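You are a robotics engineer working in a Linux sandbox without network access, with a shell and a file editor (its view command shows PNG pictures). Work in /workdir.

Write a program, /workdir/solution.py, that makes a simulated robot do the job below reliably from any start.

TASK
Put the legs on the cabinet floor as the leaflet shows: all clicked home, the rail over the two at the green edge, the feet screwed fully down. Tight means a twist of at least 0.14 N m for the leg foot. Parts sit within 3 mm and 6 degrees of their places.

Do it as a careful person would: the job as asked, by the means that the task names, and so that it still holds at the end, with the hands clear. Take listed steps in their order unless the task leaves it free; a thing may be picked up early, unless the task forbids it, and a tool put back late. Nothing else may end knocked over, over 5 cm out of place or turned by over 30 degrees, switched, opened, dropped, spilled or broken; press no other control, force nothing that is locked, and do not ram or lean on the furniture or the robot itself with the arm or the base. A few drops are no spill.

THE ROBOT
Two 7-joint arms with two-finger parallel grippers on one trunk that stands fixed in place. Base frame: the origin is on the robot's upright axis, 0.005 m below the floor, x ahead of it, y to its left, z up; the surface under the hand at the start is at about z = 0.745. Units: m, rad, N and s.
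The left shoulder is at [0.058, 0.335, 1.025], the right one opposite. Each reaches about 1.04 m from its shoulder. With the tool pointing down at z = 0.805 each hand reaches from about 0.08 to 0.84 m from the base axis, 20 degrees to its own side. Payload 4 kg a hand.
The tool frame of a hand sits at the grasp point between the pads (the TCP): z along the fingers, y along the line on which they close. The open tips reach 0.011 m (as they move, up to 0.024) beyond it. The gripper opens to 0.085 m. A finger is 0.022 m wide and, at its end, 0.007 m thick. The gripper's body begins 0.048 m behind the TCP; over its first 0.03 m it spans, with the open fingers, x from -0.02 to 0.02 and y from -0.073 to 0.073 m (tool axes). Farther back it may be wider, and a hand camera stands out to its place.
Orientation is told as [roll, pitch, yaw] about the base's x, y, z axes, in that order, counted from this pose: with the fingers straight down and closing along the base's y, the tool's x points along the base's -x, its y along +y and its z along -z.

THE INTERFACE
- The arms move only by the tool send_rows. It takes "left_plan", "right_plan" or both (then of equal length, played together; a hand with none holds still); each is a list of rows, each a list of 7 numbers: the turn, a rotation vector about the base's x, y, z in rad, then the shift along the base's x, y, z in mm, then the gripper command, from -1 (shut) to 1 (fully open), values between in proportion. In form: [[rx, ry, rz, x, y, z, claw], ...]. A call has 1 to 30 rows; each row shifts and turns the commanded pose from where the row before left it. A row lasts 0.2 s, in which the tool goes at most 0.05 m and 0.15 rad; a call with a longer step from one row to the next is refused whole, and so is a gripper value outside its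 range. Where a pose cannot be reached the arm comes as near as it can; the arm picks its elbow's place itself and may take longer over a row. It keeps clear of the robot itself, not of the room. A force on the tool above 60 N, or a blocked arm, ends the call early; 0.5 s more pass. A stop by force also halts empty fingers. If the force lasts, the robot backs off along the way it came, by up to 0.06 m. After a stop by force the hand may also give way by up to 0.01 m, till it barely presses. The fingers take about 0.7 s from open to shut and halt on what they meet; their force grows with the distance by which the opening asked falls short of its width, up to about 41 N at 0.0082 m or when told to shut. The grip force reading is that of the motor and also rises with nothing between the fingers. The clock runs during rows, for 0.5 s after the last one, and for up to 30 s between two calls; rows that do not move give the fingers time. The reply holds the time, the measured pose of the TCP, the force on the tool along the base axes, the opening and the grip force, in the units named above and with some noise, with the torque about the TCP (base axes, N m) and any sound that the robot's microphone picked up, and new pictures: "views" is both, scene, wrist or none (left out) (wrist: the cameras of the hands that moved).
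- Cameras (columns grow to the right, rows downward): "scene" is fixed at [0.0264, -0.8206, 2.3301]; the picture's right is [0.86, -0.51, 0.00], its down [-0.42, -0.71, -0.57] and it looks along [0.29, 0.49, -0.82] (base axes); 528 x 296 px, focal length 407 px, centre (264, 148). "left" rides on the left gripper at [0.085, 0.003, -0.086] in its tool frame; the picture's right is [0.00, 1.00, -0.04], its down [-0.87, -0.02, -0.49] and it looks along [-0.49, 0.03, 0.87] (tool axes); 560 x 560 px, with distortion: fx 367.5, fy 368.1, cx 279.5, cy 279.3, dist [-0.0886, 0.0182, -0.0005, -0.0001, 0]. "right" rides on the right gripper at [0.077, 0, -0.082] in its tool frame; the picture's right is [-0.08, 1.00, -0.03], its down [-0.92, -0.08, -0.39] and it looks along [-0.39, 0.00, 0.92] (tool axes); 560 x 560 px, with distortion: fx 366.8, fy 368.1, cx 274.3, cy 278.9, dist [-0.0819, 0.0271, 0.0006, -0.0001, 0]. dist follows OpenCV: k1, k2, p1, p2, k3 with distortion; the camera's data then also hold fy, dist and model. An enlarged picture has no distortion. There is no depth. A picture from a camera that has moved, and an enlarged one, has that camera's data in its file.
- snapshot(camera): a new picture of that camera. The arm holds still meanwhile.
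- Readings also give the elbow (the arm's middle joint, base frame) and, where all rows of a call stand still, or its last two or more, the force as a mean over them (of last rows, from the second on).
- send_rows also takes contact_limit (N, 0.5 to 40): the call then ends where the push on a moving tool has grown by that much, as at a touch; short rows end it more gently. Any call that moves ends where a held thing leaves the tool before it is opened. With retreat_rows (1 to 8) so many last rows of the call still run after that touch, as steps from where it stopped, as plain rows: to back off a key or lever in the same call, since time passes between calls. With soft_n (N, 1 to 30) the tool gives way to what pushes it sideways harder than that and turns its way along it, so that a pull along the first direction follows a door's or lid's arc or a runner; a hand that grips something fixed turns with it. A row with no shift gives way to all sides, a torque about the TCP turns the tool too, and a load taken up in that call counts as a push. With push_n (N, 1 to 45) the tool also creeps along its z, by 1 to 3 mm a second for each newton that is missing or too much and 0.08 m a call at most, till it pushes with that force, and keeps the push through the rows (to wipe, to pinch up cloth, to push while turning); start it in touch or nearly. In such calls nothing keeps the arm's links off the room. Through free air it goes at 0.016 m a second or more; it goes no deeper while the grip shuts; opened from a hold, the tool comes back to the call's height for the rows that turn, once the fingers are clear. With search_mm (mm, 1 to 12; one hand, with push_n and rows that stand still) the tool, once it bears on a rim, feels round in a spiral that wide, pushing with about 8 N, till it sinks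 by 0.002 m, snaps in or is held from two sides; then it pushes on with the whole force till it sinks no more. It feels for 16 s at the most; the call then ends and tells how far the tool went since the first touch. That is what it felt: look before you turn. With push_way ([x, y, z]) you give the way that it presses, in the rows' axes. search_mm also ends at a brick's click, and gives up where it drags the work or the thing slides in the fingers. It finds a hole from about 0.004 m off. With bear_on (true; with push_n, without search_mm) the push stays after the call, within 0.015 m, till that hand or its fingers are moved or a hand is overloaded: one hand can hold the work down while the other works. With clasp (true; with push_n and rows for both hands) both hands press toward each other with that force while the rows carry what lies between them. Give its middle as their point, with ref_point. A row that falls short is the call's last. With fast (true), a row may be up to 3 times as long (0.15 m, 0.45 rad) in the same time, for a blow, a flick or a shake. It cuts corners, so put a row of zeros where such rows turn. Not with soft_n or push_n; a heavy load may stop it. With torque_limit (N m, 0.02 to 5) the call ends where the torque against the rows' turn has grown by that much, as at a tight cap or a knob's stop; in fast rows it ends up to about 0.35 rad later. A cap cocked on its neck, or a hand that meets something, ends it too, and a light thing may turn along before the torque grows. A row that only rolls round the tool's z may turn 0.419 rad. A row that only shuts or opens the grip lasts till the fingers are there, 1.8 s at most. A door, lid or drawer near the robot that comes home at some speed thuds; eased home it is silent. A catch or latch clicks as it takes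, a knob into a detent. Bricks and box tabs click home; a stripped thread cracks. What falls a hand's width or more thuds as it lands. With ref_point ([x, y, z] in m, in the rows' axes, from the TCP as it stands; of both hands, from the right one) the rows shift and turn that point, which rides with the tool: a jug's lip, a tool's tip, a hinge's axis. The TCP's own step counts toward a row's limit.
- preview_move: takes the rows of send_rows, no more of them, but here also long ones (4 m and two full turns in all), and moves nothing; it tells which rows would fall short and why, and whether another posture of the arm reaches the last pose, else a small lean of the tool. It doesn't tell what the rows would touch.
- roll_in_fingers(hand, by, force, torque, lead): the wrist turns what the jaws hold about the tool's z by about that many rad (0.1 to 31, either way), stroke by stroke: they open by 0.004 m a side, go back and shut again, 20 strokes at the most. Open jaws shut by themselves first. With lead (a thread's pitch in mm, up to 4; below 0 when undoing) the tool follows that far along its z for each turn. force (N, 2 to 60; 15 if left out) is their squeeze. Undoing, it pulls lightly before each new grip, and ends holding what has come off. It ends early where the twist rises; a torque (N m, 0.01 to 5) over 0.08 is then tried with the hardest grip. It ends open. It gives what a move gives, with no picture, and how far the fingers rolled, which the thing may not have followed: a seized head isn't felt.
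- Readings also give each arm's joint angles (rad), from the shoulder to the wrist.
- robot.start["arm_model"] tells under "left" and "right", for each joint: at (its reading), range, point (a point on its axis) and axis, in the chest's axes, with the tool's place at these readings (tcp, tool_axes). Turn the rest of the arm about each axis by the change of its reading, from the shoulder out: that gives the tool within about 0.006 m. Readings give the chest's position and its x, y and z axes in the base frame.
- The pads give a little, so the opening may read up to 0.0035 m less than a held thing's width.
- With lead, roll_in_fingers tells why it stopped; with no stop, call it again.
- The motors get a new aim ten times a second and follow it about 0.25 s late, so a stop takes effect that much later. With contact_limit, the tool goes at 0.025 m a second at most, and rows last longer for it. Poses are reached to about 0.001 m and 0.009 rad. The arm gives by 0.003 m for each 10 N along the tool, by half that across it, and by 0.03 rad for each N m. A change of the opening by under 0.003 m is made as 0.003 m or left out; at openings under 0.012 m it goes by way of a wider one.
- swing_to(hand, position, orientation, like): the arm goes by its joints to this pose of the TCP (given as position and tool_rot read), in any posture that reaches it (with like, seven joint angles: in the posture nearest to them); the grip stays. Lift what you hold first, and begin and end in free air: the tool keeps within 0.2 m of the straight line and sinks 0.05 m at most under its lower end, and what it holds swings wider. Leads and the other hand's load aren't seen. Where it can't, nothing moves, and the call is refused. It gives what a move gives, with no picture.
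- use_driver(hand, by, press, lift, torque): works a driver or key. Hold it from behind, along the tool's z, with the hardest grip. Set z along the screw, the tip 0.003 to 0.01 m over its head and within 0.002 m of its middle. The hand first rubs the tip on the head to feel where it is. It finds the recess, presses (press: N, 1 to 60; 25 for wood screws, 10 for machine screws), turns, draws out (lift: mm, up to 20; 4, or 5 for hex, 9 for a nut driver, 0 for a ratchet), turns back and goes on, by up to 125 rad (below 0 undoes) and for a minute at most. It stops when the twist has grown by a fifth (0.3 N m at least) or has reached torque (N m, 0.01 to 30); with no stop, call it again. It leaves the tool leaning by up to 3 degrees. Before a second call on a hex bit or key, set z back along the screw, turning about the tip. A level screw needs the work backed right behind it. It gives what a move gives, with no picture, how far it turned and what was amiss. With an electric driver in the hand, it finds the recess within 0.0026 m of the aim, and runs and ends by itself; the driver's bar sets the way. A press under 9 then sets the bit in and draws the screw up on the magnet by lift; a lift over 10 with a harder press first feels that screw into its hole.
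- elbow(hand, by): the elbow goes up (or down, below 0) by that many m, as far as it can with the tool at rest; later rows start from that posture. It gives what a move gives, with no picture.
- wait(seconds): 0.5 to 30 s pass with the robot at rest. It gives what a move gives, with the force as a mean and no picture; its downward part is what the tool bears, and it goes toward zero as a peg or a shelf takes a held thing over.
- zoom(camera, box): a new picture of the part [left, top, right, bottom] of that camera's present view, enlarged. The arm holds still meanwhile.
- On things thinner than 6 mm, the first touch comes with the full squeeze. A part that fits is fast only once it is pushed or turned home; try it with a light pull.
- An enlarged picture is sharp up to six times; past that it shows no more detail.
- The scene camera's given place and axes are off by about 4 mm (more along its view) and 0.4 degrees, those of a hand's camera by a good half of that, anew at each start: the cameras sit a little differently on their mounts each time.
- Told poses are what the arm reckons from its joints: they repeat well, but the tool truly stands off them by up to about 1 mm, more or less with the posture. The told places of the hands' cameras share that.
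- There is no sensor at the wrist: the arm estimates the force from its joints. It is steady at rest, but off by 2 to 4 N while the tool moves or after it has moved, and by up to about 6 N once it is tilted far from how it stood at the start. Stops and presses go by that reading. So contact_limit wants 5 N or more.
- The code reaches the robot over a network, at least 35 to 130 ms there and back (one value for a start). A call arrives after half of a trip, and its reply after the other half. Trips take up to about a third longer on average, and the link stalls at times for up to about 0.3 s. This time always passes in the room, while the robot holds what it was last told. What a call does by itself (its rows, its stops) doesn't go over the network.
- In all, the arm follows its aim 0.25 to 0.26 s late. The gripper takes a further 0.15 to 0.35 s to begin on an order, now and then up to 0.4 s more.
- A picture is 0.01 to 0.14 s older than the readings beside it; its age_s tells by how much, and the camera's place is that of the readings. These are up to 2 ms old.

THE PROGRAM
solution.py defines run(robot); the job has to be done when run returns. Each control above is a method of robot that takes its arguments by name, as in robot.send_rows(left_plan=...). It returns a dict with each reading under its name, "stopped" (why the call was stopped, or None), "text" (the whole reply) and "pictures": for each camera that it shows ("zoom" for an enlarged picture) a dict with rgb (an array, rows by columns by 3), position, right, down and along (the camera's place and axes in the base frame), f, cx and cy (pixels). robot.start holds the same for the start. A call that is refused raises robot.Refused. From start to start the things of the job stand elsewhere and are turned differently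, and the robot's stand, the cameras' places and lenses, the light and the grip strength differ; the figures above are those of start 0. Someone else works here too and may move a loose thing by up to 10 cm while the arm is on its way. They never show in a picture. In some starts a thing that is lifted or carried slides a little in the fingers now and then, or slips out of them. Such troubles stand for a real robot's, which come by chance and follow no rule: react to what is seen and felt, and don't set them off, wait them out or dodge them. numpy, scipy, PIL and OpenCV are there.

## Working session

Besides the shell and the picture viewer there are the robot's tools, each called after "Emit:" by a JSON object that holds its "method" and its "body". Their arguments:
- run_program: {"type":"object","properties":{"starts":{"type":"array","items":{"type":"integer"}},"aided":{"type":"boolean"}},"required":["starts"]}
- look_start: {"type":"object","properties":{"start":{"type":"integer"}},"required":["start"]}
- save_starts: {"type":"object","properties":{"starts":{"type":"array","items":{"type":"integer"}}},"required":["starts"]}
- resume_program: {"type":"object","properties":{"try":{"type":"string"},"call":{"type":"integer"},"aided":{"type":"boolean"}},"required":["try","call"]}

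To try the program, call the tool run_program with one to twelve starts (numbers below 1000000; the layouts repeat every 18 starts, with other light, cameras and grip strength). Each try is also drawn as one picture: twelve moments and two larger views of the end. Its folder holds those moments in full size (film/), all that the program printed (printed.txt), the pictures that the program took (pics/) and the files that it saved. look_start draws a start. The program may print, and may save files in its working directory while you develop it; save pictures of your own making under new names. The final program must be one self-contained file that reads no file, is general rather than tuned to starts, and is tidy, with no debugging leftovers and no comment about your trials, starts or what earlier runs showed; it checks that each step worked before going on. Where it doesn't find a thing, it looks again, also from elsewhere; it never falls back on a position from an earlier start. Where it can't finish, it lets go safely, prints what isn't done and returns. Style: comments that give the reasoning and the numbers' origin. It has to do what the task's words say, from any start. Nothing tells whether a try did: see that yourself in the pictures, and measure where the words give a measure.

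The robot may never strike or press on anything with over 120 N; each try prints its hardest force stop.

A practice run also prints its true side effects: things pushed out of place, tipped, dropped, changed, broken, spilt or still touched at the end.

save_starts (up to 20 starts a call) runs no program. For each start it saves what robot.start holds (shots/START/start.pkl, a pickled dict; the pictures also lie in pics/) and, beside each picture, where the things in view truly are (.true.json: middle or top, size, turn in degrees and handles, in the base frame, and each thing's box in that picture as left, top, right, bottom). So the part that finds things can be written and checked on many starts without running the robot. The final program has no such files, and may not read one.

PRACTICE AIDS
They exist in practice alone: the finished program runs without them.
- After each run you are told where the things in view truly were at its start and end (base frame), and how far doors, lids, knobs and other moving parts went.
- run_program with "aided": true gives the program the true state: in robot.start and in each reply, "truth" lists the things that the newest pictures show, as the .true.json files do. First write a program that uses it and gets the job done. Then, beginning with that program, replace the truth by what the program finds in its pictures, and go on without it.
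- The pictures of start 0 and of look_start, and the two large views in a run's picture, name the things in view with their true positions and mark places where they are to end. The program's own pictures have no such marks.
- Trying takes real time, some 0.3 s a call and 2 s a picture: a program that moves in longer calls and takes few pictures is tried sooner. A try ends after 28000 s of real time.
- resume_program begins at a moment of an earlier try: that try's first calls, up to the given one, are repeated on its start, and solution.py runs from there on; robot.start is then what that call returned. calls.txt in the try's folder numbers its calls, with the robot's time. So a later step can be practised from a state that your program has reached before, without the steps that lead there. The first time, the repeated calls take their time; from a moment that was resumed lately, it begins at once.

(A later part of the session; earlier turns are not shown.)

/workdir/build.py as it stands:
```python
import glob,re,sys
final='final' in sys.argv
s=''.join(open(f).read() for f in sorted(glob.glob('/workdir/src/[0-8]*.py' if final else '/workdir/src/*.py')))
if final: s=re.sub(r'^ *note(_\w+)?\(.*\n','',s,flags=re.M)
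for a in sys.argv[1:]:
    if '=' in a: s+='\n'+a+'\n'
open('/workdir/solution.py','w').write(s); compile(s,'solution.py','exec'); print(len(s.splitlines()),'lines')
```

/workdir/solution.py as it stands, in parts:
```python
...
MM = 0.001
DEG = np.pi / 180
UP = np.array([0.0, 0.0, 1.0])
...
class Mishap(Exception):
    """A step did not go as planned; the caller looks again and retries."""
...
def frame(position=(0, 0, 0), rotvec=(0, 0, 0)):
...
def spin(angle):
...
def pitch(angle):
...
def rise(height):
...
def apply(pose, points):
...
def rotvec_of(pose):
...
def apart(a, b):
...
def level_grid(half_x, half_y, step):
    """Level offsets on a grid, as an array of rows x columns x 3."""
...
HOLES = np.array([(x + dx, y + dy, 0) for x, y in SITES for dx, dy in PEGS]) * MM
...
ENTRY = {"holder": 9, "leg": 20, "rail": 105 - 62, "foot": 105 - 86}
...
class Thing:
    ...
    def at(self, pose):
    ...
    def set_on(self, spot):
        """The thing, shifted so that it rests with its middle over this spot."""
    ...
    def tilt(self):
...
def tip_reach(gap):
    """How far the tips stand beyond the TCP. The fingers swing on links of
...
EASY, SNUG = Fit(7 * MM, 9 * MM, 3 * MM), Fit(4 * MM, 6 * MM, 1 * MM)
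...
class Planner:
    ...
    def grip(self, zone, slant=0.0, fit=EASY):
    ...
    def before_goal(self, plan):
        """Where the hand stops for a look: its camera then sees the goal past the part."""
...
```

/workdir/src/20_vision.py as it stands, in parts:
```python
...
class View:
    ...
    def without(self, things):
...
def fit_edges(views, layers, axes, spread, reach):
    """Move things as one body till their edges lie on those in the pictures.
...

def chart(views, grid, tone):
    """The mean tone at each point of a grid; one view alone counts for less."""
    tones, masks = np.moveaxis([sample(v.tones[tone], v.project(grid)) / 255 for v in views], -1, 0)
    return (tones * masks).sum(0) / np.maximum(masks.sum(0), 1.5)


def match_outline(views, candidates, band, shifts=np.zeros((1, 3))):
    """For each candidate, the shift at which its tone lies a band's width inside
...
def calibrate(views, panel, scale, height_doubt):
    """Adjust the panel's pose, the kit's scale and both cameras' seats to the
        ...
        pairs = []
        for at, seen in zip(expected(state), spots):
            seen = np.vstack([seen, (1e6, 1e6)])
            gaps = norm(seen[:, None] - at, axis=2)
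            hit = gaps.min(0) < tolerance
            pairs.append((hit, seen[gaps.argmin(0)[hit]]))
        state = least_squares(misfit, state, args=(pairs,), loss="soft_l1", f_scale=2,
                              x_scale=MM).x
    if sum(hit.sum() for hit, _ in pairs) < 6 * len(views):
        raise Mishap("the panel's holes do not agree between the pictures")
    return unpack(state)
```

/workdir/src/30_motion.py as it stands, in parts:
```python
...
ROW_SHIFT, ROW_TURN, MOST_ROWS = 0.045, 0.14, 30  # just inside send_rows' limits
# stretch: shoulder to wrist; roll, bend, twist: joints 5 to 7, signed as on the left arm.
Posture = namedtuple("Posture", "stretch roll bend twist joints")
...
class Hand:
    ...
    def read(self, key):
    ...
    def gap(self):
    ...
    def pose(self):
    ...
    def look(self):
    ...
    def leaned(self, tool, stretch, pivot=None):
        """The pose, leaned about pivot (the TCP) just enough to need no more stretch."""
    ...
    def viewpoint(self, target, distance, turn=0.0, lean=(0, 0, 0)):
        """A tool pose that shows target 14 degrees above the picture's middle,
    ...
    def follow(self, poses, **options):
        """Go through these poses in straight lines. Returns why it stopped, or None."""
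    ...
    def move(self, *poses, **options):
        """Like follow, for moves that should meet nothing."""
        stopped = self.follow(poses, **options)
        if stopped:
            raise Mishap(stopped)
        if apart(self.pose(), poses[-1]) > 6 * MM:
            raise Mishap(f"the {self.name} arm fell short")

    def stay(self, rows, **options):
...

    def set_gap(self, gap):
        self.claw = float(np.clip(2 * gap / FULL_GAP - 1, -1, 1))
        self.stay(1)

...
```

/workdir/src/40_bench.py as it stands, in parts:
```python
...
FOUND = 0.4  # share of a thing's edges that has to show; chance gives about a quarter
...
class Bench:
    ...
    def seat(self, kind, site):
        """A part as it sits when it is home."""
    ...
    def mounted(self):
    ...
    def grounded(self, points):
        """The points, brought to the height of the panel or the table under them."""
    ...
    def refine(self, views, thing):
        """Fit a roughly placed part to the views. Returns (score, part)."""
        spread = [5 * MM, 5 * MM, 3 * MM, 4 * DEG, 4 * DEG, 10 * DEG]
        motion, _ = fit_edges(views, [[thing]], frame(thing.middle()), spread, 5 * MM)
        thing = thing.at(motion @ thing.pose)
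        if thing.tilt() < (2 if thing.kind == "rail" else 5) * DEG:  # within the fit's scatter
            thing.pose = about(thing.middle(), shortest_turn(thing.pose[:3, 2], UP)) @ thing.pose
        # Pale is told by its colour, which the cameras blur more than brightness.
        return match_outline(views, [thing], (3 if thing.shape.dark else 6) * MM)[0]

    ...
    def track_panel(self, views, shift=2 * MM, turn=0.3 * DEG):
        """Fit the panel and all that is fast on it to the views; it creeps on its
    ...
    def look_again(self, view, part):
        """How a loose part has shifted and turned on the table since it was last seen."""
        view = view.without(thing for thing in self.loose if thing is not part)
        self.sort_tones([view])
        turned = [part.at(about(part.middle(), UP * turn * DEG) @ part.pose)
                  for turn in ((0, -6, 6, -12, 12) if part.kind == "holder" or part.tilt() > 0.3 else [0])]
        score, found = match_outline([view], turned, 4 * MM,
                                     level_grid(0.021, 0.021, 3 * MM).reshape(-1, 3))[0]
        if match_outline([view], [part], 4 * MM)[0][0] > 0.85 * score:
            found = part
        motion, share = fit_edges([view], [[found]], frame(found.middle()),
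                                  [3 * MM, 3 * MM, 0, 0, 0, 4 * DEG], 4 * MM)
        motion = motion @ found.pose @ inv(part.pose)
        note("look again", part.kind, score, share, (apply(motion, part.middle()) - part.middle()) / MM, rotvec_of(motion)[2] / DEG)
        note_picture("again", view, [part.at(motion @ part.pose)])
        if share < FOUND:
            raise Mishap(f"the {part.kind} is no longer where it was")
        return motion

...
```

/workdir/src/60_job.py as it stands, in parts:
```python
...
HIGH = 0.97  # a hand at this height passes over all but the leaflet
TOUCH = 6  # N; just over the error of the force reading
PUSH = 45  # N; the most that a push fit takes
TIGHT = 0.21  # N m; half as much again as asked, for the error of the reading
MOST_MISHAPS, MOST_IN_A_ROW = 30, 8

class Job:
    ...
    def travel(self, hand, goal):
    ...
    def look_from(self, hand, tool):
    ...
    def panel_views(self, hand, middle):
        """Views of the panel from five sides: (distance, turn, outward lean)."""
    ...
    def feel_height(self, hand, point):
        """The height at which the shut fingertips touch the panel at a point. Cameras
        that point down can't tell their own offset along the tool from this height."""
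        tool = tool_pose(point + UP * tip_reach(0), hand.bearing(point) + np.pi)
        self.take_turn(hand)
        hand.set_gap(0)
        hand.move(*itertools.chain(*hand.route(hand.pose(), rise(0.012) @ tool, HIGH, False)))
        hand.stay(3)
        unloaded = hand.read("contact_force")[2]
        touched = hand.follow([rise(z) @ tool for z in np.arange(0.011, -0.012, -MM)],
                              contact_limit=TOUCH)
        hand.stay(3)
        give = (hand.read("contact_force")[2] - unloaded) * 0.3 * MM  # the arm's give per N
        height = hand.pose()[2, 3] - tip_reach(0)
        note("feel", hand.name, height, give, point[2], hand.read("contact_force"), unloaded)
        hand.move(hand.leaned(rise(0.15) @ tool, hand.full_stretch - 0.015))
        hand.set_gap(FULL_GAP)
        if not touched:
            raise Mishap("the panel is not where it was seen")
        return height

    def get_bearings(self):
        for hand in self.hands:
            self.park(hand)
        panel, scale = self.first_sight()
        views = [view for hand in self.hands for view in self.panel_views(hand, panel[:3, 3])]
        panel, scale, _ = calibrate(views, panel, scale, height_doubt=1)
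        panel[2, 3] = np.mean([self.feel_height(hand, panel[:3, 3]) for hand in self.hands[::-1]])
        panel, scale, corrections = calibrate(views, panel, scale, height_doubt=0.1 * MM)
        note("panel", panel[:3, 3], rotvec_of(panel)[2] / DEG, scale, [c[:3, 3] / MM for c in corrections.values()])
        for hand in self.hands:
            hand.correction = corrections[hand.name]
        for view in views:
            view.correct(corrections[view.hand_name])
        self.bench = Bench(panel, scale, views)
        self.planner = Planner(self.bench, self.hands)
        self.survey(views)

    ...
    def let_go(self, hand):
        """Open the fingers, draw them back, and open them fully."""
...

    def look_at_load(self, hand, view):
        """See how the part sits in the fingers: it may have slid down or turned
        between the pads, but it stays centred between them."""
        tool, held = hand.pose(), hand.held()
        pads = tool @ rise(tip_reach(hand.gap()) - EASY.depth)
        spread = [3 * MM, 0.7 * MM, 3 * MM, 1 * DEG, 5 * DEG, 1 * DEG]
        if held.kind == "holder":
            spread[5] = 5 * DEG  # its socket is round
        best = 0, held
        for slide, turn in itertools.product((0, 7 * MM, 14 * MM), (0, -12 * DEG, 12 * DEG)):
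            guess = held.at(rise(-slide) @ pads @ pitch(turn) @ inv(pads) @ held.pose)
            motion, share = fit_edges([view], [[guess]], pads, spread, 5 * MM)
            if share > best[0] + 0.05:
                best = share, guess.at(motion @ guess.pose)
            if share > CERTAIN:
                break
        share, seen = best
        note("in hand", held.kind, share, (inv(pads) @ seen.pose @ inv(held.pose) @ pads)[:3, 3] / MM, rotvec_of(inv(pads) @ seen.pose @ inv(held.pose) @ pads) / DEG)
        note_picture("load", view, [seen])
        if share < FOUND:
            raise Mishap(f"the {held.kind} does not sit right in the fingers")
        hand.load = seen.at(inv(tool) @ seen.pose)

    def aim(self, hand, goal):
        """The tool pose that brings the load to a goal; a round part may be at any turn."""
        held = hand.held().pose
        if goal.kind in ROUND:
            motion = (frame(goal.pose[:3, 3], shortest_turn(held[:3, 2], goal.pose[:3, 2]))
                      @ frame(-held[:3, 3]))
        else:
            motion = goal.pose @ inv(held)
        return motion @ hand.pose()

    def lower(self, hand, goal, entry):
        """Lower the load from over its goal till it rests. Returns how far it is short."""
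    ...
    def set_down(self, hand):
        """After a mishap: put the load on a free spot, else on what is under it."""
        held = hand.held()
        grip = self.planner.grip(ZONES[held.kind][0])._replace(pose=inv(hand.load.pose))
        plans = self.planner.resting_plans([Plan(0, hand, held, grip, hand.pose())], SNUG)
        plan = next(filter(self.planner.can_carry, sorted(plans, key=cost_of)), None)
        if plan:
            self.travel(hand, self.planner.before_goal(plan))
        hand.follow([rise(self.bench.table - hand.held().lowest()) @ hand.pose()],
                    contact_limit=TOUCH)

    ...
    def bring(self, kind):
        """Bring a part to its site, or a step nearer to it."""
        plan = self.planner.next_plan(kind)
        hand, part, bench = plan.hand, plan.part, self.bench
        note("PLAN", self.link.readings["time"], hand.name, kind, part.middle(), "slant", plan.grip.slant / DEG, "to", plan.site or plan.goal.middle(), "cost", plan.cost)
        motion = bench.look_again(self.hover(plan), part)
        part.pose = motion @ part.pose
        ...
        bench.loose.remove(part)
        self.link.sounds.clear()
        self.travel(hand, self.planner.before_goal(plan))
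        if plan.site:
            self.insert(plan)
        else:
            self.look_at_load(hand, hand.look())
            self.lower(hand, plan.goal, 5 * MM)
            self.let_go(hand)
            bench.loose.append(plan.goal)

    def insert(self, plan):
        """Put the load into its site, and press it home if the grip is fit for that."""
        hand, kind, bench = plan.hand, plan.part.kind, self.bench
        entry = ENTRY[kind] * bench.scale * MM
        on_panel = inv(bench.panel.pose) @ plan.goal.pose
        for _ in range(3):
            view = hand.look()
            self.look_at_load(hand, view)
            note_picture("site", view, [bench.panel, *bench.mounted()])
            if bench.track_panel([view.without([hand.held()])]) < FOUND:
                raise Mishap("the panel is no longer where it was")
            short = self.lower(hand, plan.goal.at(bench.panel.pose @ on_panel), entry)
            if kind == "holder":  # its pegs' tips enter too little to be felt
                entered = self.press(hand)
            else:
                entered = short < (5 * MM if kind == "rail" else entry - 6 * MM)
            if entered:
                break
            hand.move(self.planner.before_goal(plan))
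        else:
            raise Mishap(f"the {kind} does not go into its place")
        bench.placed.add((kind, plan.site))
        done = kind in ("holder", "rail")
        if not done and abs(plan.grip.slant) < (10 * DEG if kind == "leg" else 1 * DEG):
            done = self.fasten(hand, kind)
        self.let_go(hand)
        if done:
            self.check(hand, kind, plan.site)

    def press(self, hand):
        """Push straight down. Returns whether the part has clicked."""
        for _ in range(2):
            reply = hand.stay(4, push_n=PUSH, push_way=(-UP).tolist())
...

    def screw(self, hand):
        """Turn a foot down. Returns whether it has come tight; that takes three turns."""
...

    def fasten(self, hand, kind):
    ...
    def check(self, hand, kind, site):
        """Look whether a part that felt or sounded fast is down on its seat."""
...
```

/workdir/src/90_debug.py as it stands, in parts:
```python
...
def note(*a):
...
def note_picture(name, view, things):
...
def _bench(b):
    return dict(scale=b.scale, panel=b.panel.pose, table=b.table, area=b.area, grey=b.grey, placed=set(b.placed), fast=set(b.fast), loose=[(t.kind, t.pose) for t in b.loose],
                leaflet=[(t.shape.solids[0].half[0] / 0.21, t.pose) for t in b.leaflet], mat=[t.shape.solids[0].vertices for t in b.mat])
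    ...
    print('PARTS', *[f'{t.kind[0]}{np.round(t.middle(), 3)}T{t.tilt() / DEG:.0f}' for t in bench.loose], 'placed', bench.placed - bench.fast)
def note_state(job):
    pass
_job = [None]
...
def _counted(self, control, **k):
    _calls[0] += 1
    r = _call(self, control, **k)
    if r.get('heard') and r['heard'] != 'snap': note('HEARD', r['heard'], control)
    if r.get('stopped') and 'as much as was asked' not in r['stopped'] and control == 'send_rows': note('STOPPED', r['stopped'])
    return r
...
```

View /workdir/tmp/a.png

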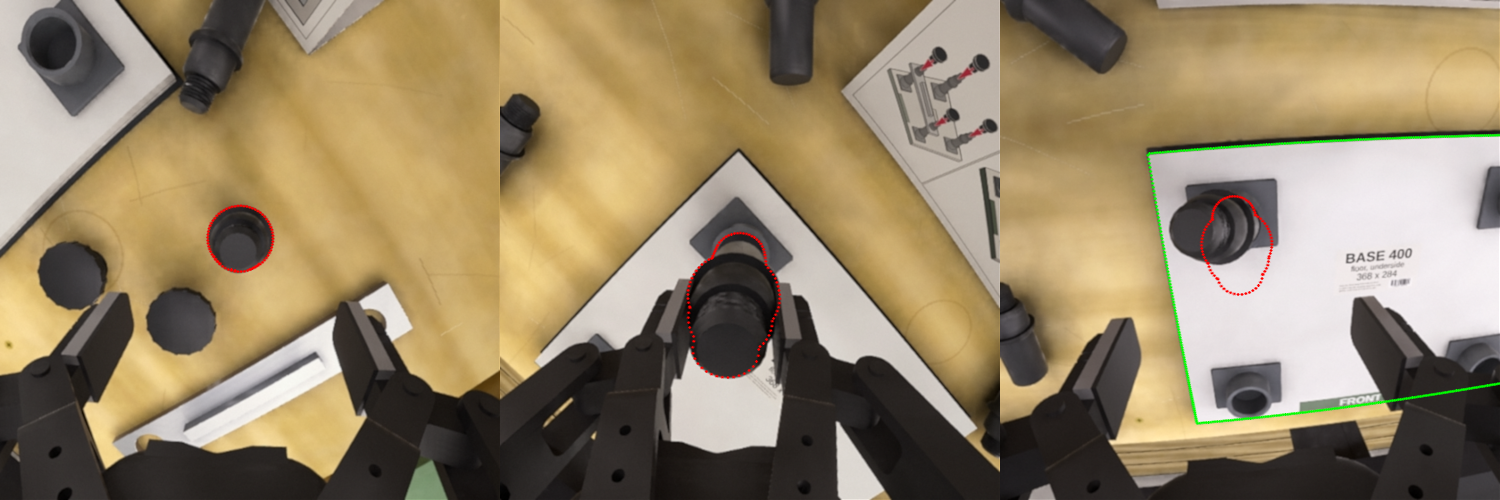

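```bash
cd /workdir && cat > tmp/ed.py <<'EOF'
def sub(f,a,b):
    p='/workdir/src/'+f; s=open(p).read(); assert s.count(a)==1,(f,s.count(a),a[:60]); open(p,'w').write(s.replace(a,b))
def between(f,a,z,b):
    p='/workdir/src/'+f; s=open(p).read(); assert s.count(a)==1,(f,s.count(a),a[:60]); i=s.index(a); j=s.index(z,i+1) if z else len(s); open(p,'w').write(s[:i]+b+s[j:])
EOF
cat > tmp/e1.py <<'EOF'
from ed import *
sub('20_vision.py','''def chart(views''','''def best_fit(view, guesses, axes, margin=0.03):
    """Fit a thing from one (guess, spread) after another, till its edges show well;
    a later guess has to do better by the margin. Returns (share, thing)."""
    best = -1, None
    for guess, spread in guesses:
        motion, share = fit_edges([view], [[guess]], axes, spread, max(spread[:3]) + 1.5 * MM)
        if share > best[0] + margin:
            best = share, guess.at(motion @ guess.pose)
        if best[0] > 0.8:
            break
    return best


def chart(views''')
between('40_bench.py','''        score, found = match_outline([view], turned''','''        note("look again"''','''        score, found = match_outline([view], turned, 4 * MM,
                                     level_grid(0.021, 0.021, 3 * MM).reshape(-1, 3))[0]
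        # Its shadow may have drawn the outline aside, so the edges are tried all round.
        near = sorted(level_grid(4 * MM, 4 * MM, 4 * MM).reshape(-1, 3), key=norm)
        guesses = [part] + [found.at(frame(shift) @ found.pose) for shift in near]
        share, found = best_fit(view, [(guess, [2 * MM, 2 * MM, 0, 0, 0, 4 * DEG])
                                       for guess in guesses], frame(found.middle()))
        motion = found.pose @ inv(part.pose)
''')
sub('40_bench.py','''        # Pale is told by its colour''','''        resting = thing.set_on(self.grounded(thing.middle()))
        if apart(resting.pose, thing.pose) < 5 * MM:
            thing = resting
        # Pale is told by its colour''')
sub('30_motion.py','''        stopped = self.follow(poses, **options)
        if stopped:''','''        stopped = self.follow(poses, **options)
        if not stopped and apart(self.pose(), poses[-1]) > 1.5 * MM:
            note("residual", (self.pose() - poses[-1])[:3, 3] / MM)
            stopped = self.follow(poses[-1:], **options)  # the arm was sprung at the start
        if stopped:''')
sub('30_motion.py','''    def set_gap(self''','''    def push(self, force, rows, **options):
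        """Push straight down, then take the push back."""
        reply = self.stay(rows, push_n=force, push_way=(-UP).tolist(), **options)
        note("push", force, options, reply["stopped"], self.pose()[:3, 3], self.read("contact_force"), self.link.sounds, self.link.readings["time"], [(k, v) for k, v in reply.items() if not k.startswith(("left_", "right_", "chest", "text", "pictures", "time", "stopped", "truth", "heard"))])
        self.stay(3)
        note("  after", self.pose()[:3, 3], self.read("contact_force"), self.link.sounds)
        for _ in range(2):
            if norm(self.read("contact_force")) > TOUCH:
                self.follow([frame(self.read("contact_force") * GIVE) @ self.pose()])
                note("  eased", self.pose()[:3, 3], self.read("contact_force"), self.link.sounds)

    def set_gap(self''')
sub('30_motion.py','''# stretch: shoulder''','''TOUCH = 6  # N; just over the error of the force reading
GIVE = np.array([0.15, 0.15, 0.3]) * MM  # how far the arm gives for each N
# stretch: shoulder''')
sub('60_job.py','''TOUCH = 6  # N; just over the error of the force reading
''','')
sub('60_job.py','''        views = [view for hand in self.hands for view in self.panel_views(hand, panel[:3, 3])]
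        panel, scale, _ = calibrate(views, panel, scale, height_doubt=1)
''','''        views, close_views = [], []
        for hand in self.hands:
            views += self.panel_views(hand, panel[:3, 3])
            panel, scale, _ = calibrate(views, panel, scale, height_doubt=1)
            # A second distance tells the kit's scale from the camera's offset along its view.
            close_views += [self.look_from(hand, hand.viewpoint(site, 0.21))
                            for site in apply(panel, HOLES.reshape(4, 4, 3).mean(1) * scale)]
''')
sub('60_job.py','''calibrate(views, panel, scale, height_doubt=0.1 * MM)''','''calibrate(views + close_views, panel, scale, 0.1 * MM)''')
sub('20_vision.py','''< 6 * len(views):''','''< 5 * len(views):''')
between('60_job.py','''        hand.stay(3)
        unloaded''','''        hand.move(hand.leaned(rise(0.15)''','''        touched = hand.follow([rise(z) @ tool for z in np.arange(0.011, -0.012, -MM)],
                              contact_limit=TOUCH)
        height = hand.pose()[2, 3] - tip_reach(0)
        note("feel", hand.name, height, point[2], hand.read("contact_force"))
''')
between('60_job.py','''    def look_at_load''','''    def aim(''','''    def show_load(self, plan):
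        """Hold the load where its camera sees it against the panel's pale middle."""
        hand, middle = plan.hand, self.bench.panel.pose[:3, 3]
        tool = plan.goal.pose @ plan.grip.pose
        sight = (tool @ hand.camera)[:3, 3] - plan.goal.middle()
        spot = middle + UP * 0.17 + np.clip(sight / abs(sight[2]), -0.4, 0.4) * (0.2, 0.2, 0)
        tool = plan.goal.set_on(spot).pose @ plan.grip.pose
        self.travel(hand, hand.leaned(tool, hand.full_stretch - 0.015))
        self.look_at_load(hand, hand.look())

    def look_at_load(self, hand, view):
        """See how the part sits in the fingers. Most likely as it did before; else it
        has slid down or turned between the pads, but stays centred between them."""
        tool, held = hand.pose(), hand.held()
        pads = tool @ rise(tip_reach(hand.gap()) - EASY.depth)
        firm = [0.7 * MM, 0.7 * MM, 0.5 * MM, 0.3 * DEG, 0.3 * DEG, 1 * DEG]
        slid = [3 * MM, 0.7 * MM, 3 * MM, 1 * DEG, 5 * DEG, 3 * DEG]
        guesses = [(held.at(rise(-slide) @ pads @ pitch(turn * DEG) @ inv(pads) @ held.pose), slid)
                   for slide in (0, 6 * MM, 12 * MM) for turn in (0, -7, 7, -14, 14)]
        share, seen = best_fit(view.without(self.bench.mounted()), [(held, firm)] + guesses, pads, 0.06)
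        note_load(hand, view, held, seen, share, pads, firm, slid)
        if share < FOUND:
            raise Mishap(f"the {held.kind} does not sit right in the fingers")
        hand.load = seen.at(inv(tool) @ seen.pose)

''')
between('60_job.py','''        self.travel(hand, self.planner.before_goal(plan))
        if plan.site:''','''    def screw(''','''        if plan.site:
            self.insert(plan)
        else:
            self.travel(hand, self.planner.before_goal(plan))
            self.look_at_load(hand, hand.look())
            self.lower(hand, plan.goal, 5 * MM)
            self.let_go(hand)
            bench.loose.append(plan.goal)

    def enter(self, plan):
        """One try at putting the load into its site. Returns whether it went in."""
        hand, kind, bench = plan.hand, plan.part.kind, self.bench
        entry = ENTRY[kind] * bench.scale * MM
        if kind == "leg":  # its far end would be lost against the holder
            self.show_load(plan)
        self.travel(hand, self.planner.before_goal(plan))
        view = hand.look()
        self.look_at_load(hand, view)
        note_picture("site", view, [bench.panel, *bench.mounted()])
        if bench.track_panel([view.without([hand.held()])]) < FOUND:
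            raise Mishap("the panel is no longer where it was")
        goal = bench.seat(kind, plan.site)
        goal.pose = goal.pose @ spin(np.pi * (goal.pose[:3, 0] @ plan.goal.pose[:3, 0] < 0))
        self.lower(hand, goal, entry)
        if hand.held().pose[2, 3] - goal.pose[2, 3] > SUNK[kind] or kind == "holder":
            hand.push(PUSH if kind == "holder" else 10, 2, search_mm=5)
        short = hand.held().pose[2, 3] - goal.pose[2, 3]
        note("short", short / MM)
        if short < SUNK[kind] or self.clicked():
            return True
        hand.move(hand.leaned(rise(entry - short + 0.02) @ hand.pose(), hand.full_stretch))
        return False

    def insert(self, plan):
        """Put the load into its site, and make it fast if the grip is fit for that."""
        hand, kind = plan.hand, plan.part.kind
        if not any(self.enter(plan) for _ in range(3)):
            raise Mishap(f"the {kind} does not go into its place")
        self.bench.placed.add((kind, plan.site))
        done = kind == "rail"
        if not done and abs(plan.grip.slant) < (1 if kind == "foot" else 16) * DEG:
            done = self.fasten(hand, kind)
        self.let_go(hand)
        if done:
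            self.check(hand, kind, plan.site)

    def clicked(self):
        return any("snap" in sound or "click" in sound for sound in self.link.sounds)

    def press(self, hand):
        """Push a part home. Returns whether it has clicked."""
        for _ in range(2):
            if not self.clicked():
                hand.push(PUSH, 10, soft_n=4)
        return self.clicked()

''')
sub('60_job.py','''MOST_MISHAPS, MOST''','''# A part is in its site when it is no farther than this over its seat: a holder's
# tapered pegs bind at 6 mm, a leg slides to 2 mm, a foot meets the thread at 8 mm.
SUNK = {"holder": 5 * MM, "leg": 7 * MM, "rail": 5 * MM, "foot": 11 * MM}
MOST_MISHAPS, MOST''')
sub('60_job.py','''            done = self.fasten(hand, kind)
            self.let_go(hand)
            if not done and''','''            self.link.sounds.clear()
            done = self.fasten(hand, kind)
            self.let_go(hand)
            if not done and''')
sub('90_debug.py','''def note_state''','''_truth = [[]]
_NAMES = {'knock-in leg holder': 'holder', 'cabinet leg': 'leg', 'leg foot': 'foot', 'plinth rail': 'rail'}
def _vs(t):
    c = [x for x in _truth[0] if _NAMES.get(x['name']) == t.kind]
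    if not c: return ''
    x = min(c, key=lambda x: norm(t.middle() - x['centre']))
    return f'ERR {np.round((t.middle() - x["centre"]) / MM, 1)} tilt {t.tilt() / DEG:.1f}/{x["tilt"]}'
def note_load(hand, view, held, seen, share, pads, firm, slid):
    def rel(p):
        m = inv(pads) @ p @ inv(held.pose) @ pads
        return ' '.join('%.1f' % x for x in np.append(m[:3, 3] / MM, rotvec_of(m) / DEG))
    v = view.without(_job[0].bench.mounted())
    a, b = (best_fit(v, [(held, s)], pads) for s in (firm, slid))
    note('in hand', held.kind, f'{share:.2f} ({rel(seen.pose)}) firm {a[0]:.2f} slid {b[0]:.2f} ({rel(b[1].pose)})', _vs(seen))
    note_picture('load', view, [seen, held])
def note_state''')
sub('90_debug.py','''    if r.get('heard') and r['heard'] != 'snap': note('HEARD', r['heard'], control)
''','''    if r.get('heard'): note('HEARD', r['heard'], control)
    if r.get('truth'):
        _truth[0] = r['truth']['things'] if isinstance(r['truth'], dict) and 'things' in r['truth'] else r['truth']
''')
sub('90_debug.py','''    return dict(scale=b.scale,''','''    return dict(truth=_truth[0], scale=b.scale,''')
EOF
cd tmp && python3 e1.py && cd .. && grep -rn "truth" runs/00[1-9]_start*/solution.py | head -5; cat > lg <<'EOF'
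#!/bin/bash
grep -v -e '^Not done' -e '^      ' -e patch -e '\]     \[' -e 'placed?' -e leaflet -e '\] rail' runs/$1_start$2/log.txt | cut -c1-${3:-200}
EOF
chmod +x lg; python3 build.py MOST_MISHAPS=4
```

```text
runs/002_start0/solution.py:27:        pickle.dump((p,{k:v for k,v in s.last.items() if k!='pictures'},o.get('truth')),open(name+'.pkl','wb'))
runs/002_start0/solution.py:38:    print(robot.start['truth'])
runs/004_start0/solution.py:27:        pickle.dump((p,{k:v for k,v in s.last.items() if k!='pictures'},o.get('truth')),open(name+'.pkl','wb'))
runs/004_start0/solution.py:50:    o=robot.preview_move(left_plan=[[0,0,0,500,0,0,1],[0,0,-2,-500,0,0,1]]); print({k:v for k,v in o.items() if k!='truth'})
runs/004_start0/solution.py:51:    o=robot.preview_move(left_plan=[[0,0,0,50,0,0,1],[0,0,2,-50,0,0,1]]); print({k:v for k,v in o.items() if k!='truth'})
1777 lines
```

```bash
cd /workdir && head -c 400 runs/002_start0/printed.txt
```

```text
[{'name': 'plinth rail', 'centre': [0.587, -0.36, 0.755], 'size': [0.314, 0.051, 0.021], 'yaw': 177.0, 'tilt': 0, 'foot_top_z': [0.745, 0.765]}, {'name': 'knock-in leg holder', 'centre': [0.593, -0.097, 0.761], 'size': [0.069, 0.055, 0.033], 'yaw': -74.0, 'tilt': 0, 'foot_top_z': [0.745, 0.778]}, {'name': 'knock-in leg holder', 'centre': [0.452, -0.17, 0.761], 'size': [0.069, 0.055, 0.033], 'yaw':
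```

Emit:
{"method": "run_program", "body": {"starts": [0,1,2,3], "aided": true}}

```text
start 0: the program ran to its end; ended at 817 s after 463 calls; force stops 0; side effects: none; picture: runs/012_start0/film.png
truly, at the start (base frame, m): plinth rail middle [0.587, -0.36, 0.755], turned 177.0 degrees; knock-in leg holder middle [0.593, -0.097, 0.761], turned -74.0 degrees; knock-in leg holder middle [0.452, -0.17, 0.761], turned -23.0 degrees; knock-in leg holder middle [0.579, 0.592, 0.761], turned -55.0 degrees; knock-in leg holder middle [0.474, 0.431, 0.761], turned -87.0 degrees; cabinet leg middle [0.746, 0.481, 0.765], turned -178.0 degrees; cabinet leg middle [0.712, -0.068, 0.796], turned -75.0 degrees; cabinet leg middle [0.592, 0.467, 0.765], turned 37.0 degrees; cabinet leg middle [0.834, -0.13, 0.765], turned -23.0 degrees; leg foot middle [0.559, -0.203, 0.761], turned 117.0 degrees; leg foot middle [0.365, 0.441, 0.761], turned -82.0 degrees; leg foot middle [0.403, 0.564, 0.761], turned 22.0 degrees; leg foot middle [0.719, -0.197, 0.761], turned -176.0 degrees; cabinet floor panel middle [0.551, 0.15, 0.755], turned -86.0 degrees; leaflet middle [0.864, 0.192, 0.872], turned -81.0 degrees
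truly, at the end (base frame, m): plinth rail middle [0.587, -0.36, 0.755], turned 177.0 degrees; knock-in leg holder middle [0.637, 0.039, 0.771], turned -85.0 degrees; knock-in leg holder middle [0.462, 0.023, 0.771], turned -85.0 degrees; knock-in leg holder middle [0.615, 0.283, 0.771], turned -85.0 degrees; knock-in leg holder middle [0.439, 0.267, 0.771], turned -85.0 degrees; cabinet leg middle [0.509, 0.128, 0.783], turned -66.0 degrees; cabinet leg middle [0.615, 0.283, 0.82], turned -15.0 degrees; cabinet leg middle [0.637, 0.039, 0.82], turned 167.0 degrees; cabinet leg middle [0.439, 0.267, 0.82], turned -40.0 degrees; leg foot middle [0.559, -0.203, 0.761], turned 117.0 degrees; leg foot middle [0.365, 0.441, 0.761], turned -82.0 degrees; leg foot middle [0.403, 0.564, 0.761], turned 22.0 degrees; leg foot middle [0.719, -0.197, 0.761], turned -176.0 degrees
Looking again, because the holder stands 5 mm over its seat.
Looking again, because the holder stands 5 mm over its seat.
Looking again, because the right hand finds no clear way.
Looking again, because the leg slipped out of the fingers.
Not done: the leg at (125, -90) mm from the panel's middle.
Not done: the rail at (0, -90) mm from the panel's middle.
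Not done: the foot at (-125, -90) mm from the panel's middle.
Not done: the foot at (125, -90) mm from the panel's middle.
Not done: the foot at (-125, 90) mm from the panel's middle.
Not done: the foot at (125, 90) mm from the panel's middle. cpu 73

start 1: the program ran to its end; ended at 1283 s after 550 calls; force stops 0; side effects: none; picture: runs/012_start1/film.png
truly, at the start (base frame, m): plinth rail middle [0.564, -0.431, 0.749], turned -6.0 degrees; knock-in leg holder middle [0.784, -0.325, 0.756], turned -66.0 degrees; knock-in leg holder middle [0.418, -0.25, 0.756], turned 173.0 degrees; knock-in leg holder middle [0.684, 0.327, 0.756], turned -62.0 degrees; knock-in leg holder middle [0.804, 0.416, 0.756], turned 126.0 degrees; cabinet leg middle [0.826, 0.274, 0.76], turned -134.0 degrees; cabinet leg middle [0.745, -0.175, 0.759], turned 97.0 degrees; cabinet leg middle [0.565, 0.391, 0.76], turned 174.0 degrees; cabinet leg middle [0.663, -0.298, 0.794], turned -75.0 degrees; leg foot middle [0.405, 0.473, 0.756], turned 168.0 degrees; leg foot middle [0.574, -0.324, 0.756], turned 129.0 degrees; leg foot middle [0.433, 0.377, 0.756], turned 62.0 degrees; leg foot middle [0.527, -0.233, 0.756], turned 18.0 degrees; cabinet floor panel middle [0.557, 0.034, 0.75], turned -92.0 degrees
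truly, at the end (base frame, m): plinth rail middle [0.462, 0.04, 0.841], turned 87.0 degrees; knock-in leg holder middle [0.646, -0.101, 0.772], turned -93.0 degrees; knock-in leg holder middle [0.467, 0.172, 0.767], turned -93.0 degrees; knock-in leg holder middle [0.657, 0.163, 0.767], turned -93.0 degrees; knock-in leg holder middle [0.455, -0.093, 0.767], turned 87.0 degrees; cabinet leg middle [0.467, 0.172, 0.819], turned -42.0 degrees; cabinet leg middle [0.647, -0.1, 0.825], turned -58.0 degrees; cabinet leg middle [0.455, -0.093, 0.819], turned 22.0 degrees; cabinet leg middle [0.657, 0.163, 0.819], turned -5.0 degrees; leg foot middle [0.454, -0.093, 0.872], turned -78.0 degrees; leg foot middle [0.649, -0.099, 0.877], turned -18.0 degrees; leg foot middle [0.467, 0.173, 0.872], turned -138.0 degrees; leg foot middle [0.657, 0.163, 0.872], turned -124.0 degrees
Looking again, because the leg stands 4 mm over its seat.
Looking again, because the foot does not sit at its place.
All parts are home and the feet are tight. cpu 79

start 2: the program ran to its end; ended at 1468 s after 614 calls; force stops 0; side effects: none; picture: runs/012_start2/film.png
truly, at the start (base frame, m): plinth rail middle [0.54, -0.532, 0.759], turned -23.0 degrees; knock-in leg holder middle [0.597, 0.297, 0.765], turned 149.0 degrees; knock-in leg holder middle [0.504, -0.645, 0.765], turned -69.0 degrees; knock-in leg holder middle [0.486, 0.303, 0.765], turned 90.0 degrees; knock-in leg holder middle [0.546, 0.193, 0.765], turned -12.0 degrees; cabinet leg middle [0.836, 0.128, 0.768], turned 42.0 degrees; cabinet leg middle [0.727, -0.373, 0.768], turned 159.0 degrees; cabinet leg middle [0.726, 0.204, 0.768], turned 111.0 degrees; cabinet leg middle [0.787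, -0.47, 0.768], turned -18.0 degrees; leg foot middle [0.445, 0.201, 0.765], turned 11.0 degrees; leg foot middle [0.629, -0.394, 0.765], turned -87.0 degrees; leg foot middle [0.504, -0.379, 0.765], turned -107.0 degrees; leg foot middle [0.44, -0.414, 0.765], turned 34.0 degrees; cabinet floor panel middle [0.566, -0.122, 0.759], turned -93.0 degrees
truly, at the end (base frame, m): plinth rail middle [0.461, -0.11, 0.844], turned 88.0 degrees; knock-in leg holder middle [0.455, -0.233, 0.775], turned 88.0 degrees; knock-in leg holder middle [0.466, 0.013, 0.775], turned 88.0 degrees; knock-in leg holder middle [0.643, 0.005, 0.775], turned -92.0 degrees; cabinet leg middle [0.466, 0.013, 0.824], turned 118.0 degrees; cabinet leg middle [0.643, 0.005, 0.824], turned 60.0 degrees; cabinet leg middle [0.455, -0.233, 0.824], turned 112.0 degrees; leg foot middle [0.455, -0.233, 0.873], turned 8.0 degrees; leg foot middle [0.643, 0.005, 0.873], turned 95.0 degrees
Looking again, because the fingers missed the holder.
Looking again, because the holder does not sit at its place.
Looking again, because the foot does not sit at its place.
All parts are home and the feet are tight. cpu 73

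start 3: the program ran to its end; ended at 1478 s after 589 calls; force stops 0; side effects: none; picture: runs/012_start3/film.png
truly, at the start (base frame, m): plinth rail middle [0.587, -0.459, 0.757], turned 179.0 degrees; knock-in leg holder middle [0.841, -0.295, 0.764], turned 68.0 degrees; knock-in leg holder middle [0.442, -0.237, 0.764], turned 88.0 degrees; knock-in leg holder middle [0.639, 0.355, 0.764], turned -77.0 degrees; knock-in leg holder middle [0.669, -0.193, 0.764], turned -175.0 degrees; cabinet leg middle [0.726, 0.347, 0.768], turned -88.0 degrees; cabinet leg middle [0.844, -0.166, 0.768], turned 39.0 degrees; cabinet leg middle [0.697, 0.456, 0.768], turned 14.0 degrees; cabinet leg middle [0.689, -0.285, 0.768], turned -15.0 degrees; leg foot middle [0.515, 0.496, 0.764], turned 5.0 degrees; leg foot middle [0.56, -0.195, 0.764], turned -103.0 degrees; leg foot middle [0.538, 0.369, 0.764], turned -85.0 degrees; leg foot middle [0.448, 0.402, 0.764], turned 84.0 degrees; cabinet floor panel middle [0.584, 0.086, 0.758], turned -88.0 degrees
truly, at the end (base frame, m): plinth rail middle [0.481, 0.083, 0.846], turned -88.0 degrees; knock-in leg holder middle [0.477, 0.212, 0.774], turned 92.0 degrees; knock-in leg holder middle [0.487, -0.046, 0.774], turned 92.0 degrees; knock-in leg holder middle [0.663, 0.219, 0.774], turned -88.0 degrees; knock-in leg holder middle [0.673, -0.039, 0.775], turned -88.0 degrees; cabinet leg middle [0.477, 0.212, 0.826], turned -58.0 degrees; cabinet leg middle [0.674, -0.038, 0.827], turned -71.0 degrees; cabinet leg middle [0.487, -0.046, 0.825], turned -124.0 degrees; cabinet leg middle [0.663, 0.219, 0.826], turned 81.0 degrees; leg foot middle [0.663, 0.219, 0.877], turned 127.0 degrees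; leg foot middle [0.676, -0.038, 0.878], turned 60.0 degrees; leg foot middle [0.477, 0.212, 0.877], turned 53.0 degrees; leg foot middle [0.487, -0.046, 0.877], turned 175.0 degrees
Looking again, because the holder stands 4 mm over its seat.
Looking again, because the fingers missed the holder.
Looking again, because the foot does not sit at its place.
All parts are home and the feet are tight. cpu 89
```

```bash
cd /workdir && ./lg 012 0 330 | grep -v -e PARTS -e grasp -e '\] gap' -e 'look again' | sed 's/None //; s/  */ /g' | head -75
```

```text
[41] residual [-0.2856 1.1685 -1.0297]
[48] feel right 0.7635 0.763 [ 0.4 -2.2 0.3]
[55] feel left 0.7636 0.763 [0.7 0.5 0.1]
[57] panel [0.5511 0.1498 0.7636] 94.4 0.9796 [array([-1.1954, 0.9256, -1.19 ]), array([3.3807, 1.9493, 5.2225])]
[83] PLAN 142.5 left holder [0.5788 0.5922 0.7616] slant 0.0 to (-125, 90) cost -17.0
[92] in hand holder 0.91 (-0.7 -0.2 -0.4 0.0 -0.1 -0.1) firm 0.91 slid 0.89 (-0.7 -0.2 -0.4 0.2 -0.4 -0.0) ERR [-0.1 0.3 0.7] tilt 0.6/1
[92] track panel [-0.0059 0.6636] -0.0035 0.9801
[94] lower True 7.0 [-0.4877 -0.3451] [-0.4 -0.3 -0.5] []
[95] push 45 {'search_mm': 5} [0.6245 0.279 0.7961] [ 2.8 -3.3 4.8] [] 195.1 [("left joints allow a turn about the tool's z of", [3.665, -3.84]), ('the left tool went since the first touch', [-0.0053, 0.0002, -0.0032])]
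[96] after [0.6245 0.279 0.7961] [ 2.6 -3.2 4.9] []
[97] eased [0.6245 0.279 0.7961] [ 2.1 -3.2 4.5] []
[97] short 3.9
[98] HEARD snap send_rows
[98] push 45 {'soft_n': 4} [0.6248 0.2785 0.7904] [-3.1 -1.6 44.1] ['snap'] 199.6 [("left joints allow a turn about the tool's z of", [3.665, -3.84])]
[99] after [0.6248 0.2785 0.7904] [-2.8 -1.5 44.1] ['snap']
[100] eased [0.6248 0.2785 0.7904] [ 5.5 -3.2 22. ] ['snap']
[101] eased [0.6248 0.2785 0.7904] [ 7.9 -1.9 12. ] ['snap']
[106] track panel [ 0.448 -1.3279] 0.6709 0.8814
[106] height holder (-125, 90) 0.5507 5.4
Looking again, because the holder stands 5 mm over its seat.
[125] residual [ 0.6 -1.6 0.9]
[136] residual [-0.023 1.2647 -0.9189]
[156] track panel [-0.1 3.7] -0.9205 0.955
[156] FINISH 277.9 left holder (-125, 90)
[160] track panel [-0.0654 0.0633] 0.0067 1.0
[160] height holder (-125, 90) 0.8681 0.3849
[164] push 45 {'soft_n': 4} [0.6245 0.2788 0.7908] [-5.5 0.6 44.3] [] 310.5 [("left joints allow a turn about the tool's z of", [3.84, -3.491])]
[165] after [0.6245 0.2787 0.7908] [-5.6 0.5 44.2] []
[166] eased [0.6245 0.2787 0.7908] [ 5.1 -1.1 22.6] []
[167] eased [0.6245 0.2787 0.7908] [ 7.4 -1. 10. ] []
[168] push 45 {'soft_n': 4} [0.6245 0.2786 0.7907] [-3.2 1.2 43.7] [] 315.9 [("left joints allow a turn about the tool's z of", [4.014, -3.491])]
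[169] after [0.6245 0.2786 0.7907] [-3.5 -0.7 45.9] []
[170] eased [0.6245 0.2786 0.7907] [ 6.1 -0.4 21.7] []
[171] eased [0.6245 0.2786 0.7907] [ 8.3 -1.9 11.1] []
[176] track panel [-0.0861 0.3202] 0.0062 1.0
[176] height holder (-125, 90) 0.869 0.5489
[176] PLAN 323.1 left holder [0.4742 0.4316 0.7616] slant -7.5 to (-125, -90) cost -14.7
[183] in hand holder 0.91 (0.2 -0.2 -0.1 0.0 -0.1 0.1) firm 0.91 slid 0.90 (0.1 -0.2 -0.0 0.0 -1.0 0.2) ERR [-0.5 -0.4 0.5] tilt 0.4/0
[183] track panel [ 1.1667 -0.3202] -0.0151 0.9252
[185] lower True 7.5 [-1.3358 -0.1248] [ 1.1 -1. -1.9] []
[186] push 45 {'search_mm': 5} [0.4435 0.2659 0.7971] [ 0.7 -7.9 8.9] [] 353.9 [("left joints allow a turn about the tool's z of", [4.363, -3.84]), ('the left tool went since the first touch', [-0.0065, 0.0029, -0.0031])]
[187] after [0.4435 0.2659 0.7971] [ 0.4 -8. 8.6] []
[188] eased [0.4435 0.2658 0.7971] [ 1.7 -7. 4.5] []
[189] eased [0.4436 0.266 0.7971] [ 1.6 -5.1 0.8] []
[189] short 3.2
[190] HEARD snap send_rows
[190] push 45 {'soft_n': 4} [0.4436 0.2652 0.7916] [-4. -1.2 43.5] ['snap'] 359.1 [("left joints allow a turn about the tool's z of", [4.363, -3.84])]
[191] after [0.4436 0.2652 0.7916] [-4. -1. 44.] ['snap']
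[192] eased [0.4435 0.2652 0.7916] [ 3. -2.1 15. ] ['snap']
[193] eased [0.4434 0.2652 0.7917] [ 3.9 -2. 3.2] ['snap']
[198] track panel [-6.9 3.3] 0.5402 0.985
[198] height holder (-125, -90) 0.8533 0.5538
[198] PLAN 366.6 left holder [ 0.5934 -0.0963 0.7616] slant 0.0 to (125, 90) cost -14.3
[205] in hand holder 0.93 (-0.5 0.5 -0.4 -0.0 -0.0 0.2) firm 0.93 slid 0.92 (-0.4 0.5 -0.5 -0.2 -0.4 0.2) ERR [-0.2 0.5 0.6] tilt 0.2/0
[205] track panel [-0.0835 -0.5967] 0.0534 0.9635
[207] lower True 8.5 [0.14 0.1031] [ 0.4 -1. -0.4] []
[208] HEARD snap send_rows
[208] STOPPED stopped in row 2 (left hand): it sank and bears again, or is held from two sides; the commanded pose is now the measured one
[208] push 45 {'search_mm': 5} stopped in row 2 (left hand): it sank and bears again, or is held from two sides; the commanded pose is now the measured one [0.6384 0.0387 0.7905] [-2.2 -1.5 -3.3] ['snap'] 389.7 [("left joints allow a turn about the tool's z of", [3.316, -3.665]), ('the left tool went since the first touch', [-0.
[209] after [0.6384 0.0387 0.7906] [-3.3 -0.6 -3.8] ['snap']
[209] short -2.0
[214] track panel [-2.5 0.1] -0.3895 0.9844
[214] height holder (125, 90) 0.5652 1.4338
[214] PLAN 396.0 left holder [ 0.4518 -0.1694 0.7616] slant 0.0 to (125, -90) cost -11.4
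[221] in hand holder 0.96 (-0.0 -0.4 -0.2 0.0 -0.1 -0.1) firm 0.96 slid 0.95 (0.0 -0.4 -0.2 -0.0 -1.0 -0.3) ERR [-0.4 0.5 0.4] tilt 0.3/0
[221] track panel [ 1.139 -1.044] -0.2578 0.9044
[223] lower True 8.9 [ 0.2225 -0.1997] [ 0.5 -1.3 0. ] []
[224] HEARD snap send_rows
[224] STOPPED stopped in row 2 (left hand): it sank and bears again, or is held from two sides; the commanded pose is now the measured one
[224] push 45 {'search_mm': 5} stopped in row 2 (left hand): it sank and bears again, or is held from two sides; the commanded pose is now the measured one [0.462 0.022 0.7905] [-1.4 0. 1.7] ['snap'] 416.3 [("left joints allow a turn about the tool's z of", [3.316, -4.363]), ('the left tool went since the first touch', [-0.
[225] after [0.462 0.022 0.7905] [-2.8 -0.7 0.8] ['snap']
[225] short -1.8
[230] track panel [-0.4 -2. ] -0.3106 0.9779
[230] height holder (125, -90) 0.5746 4.6
Looking again, because the holder stands 5 mm over its seat.
```

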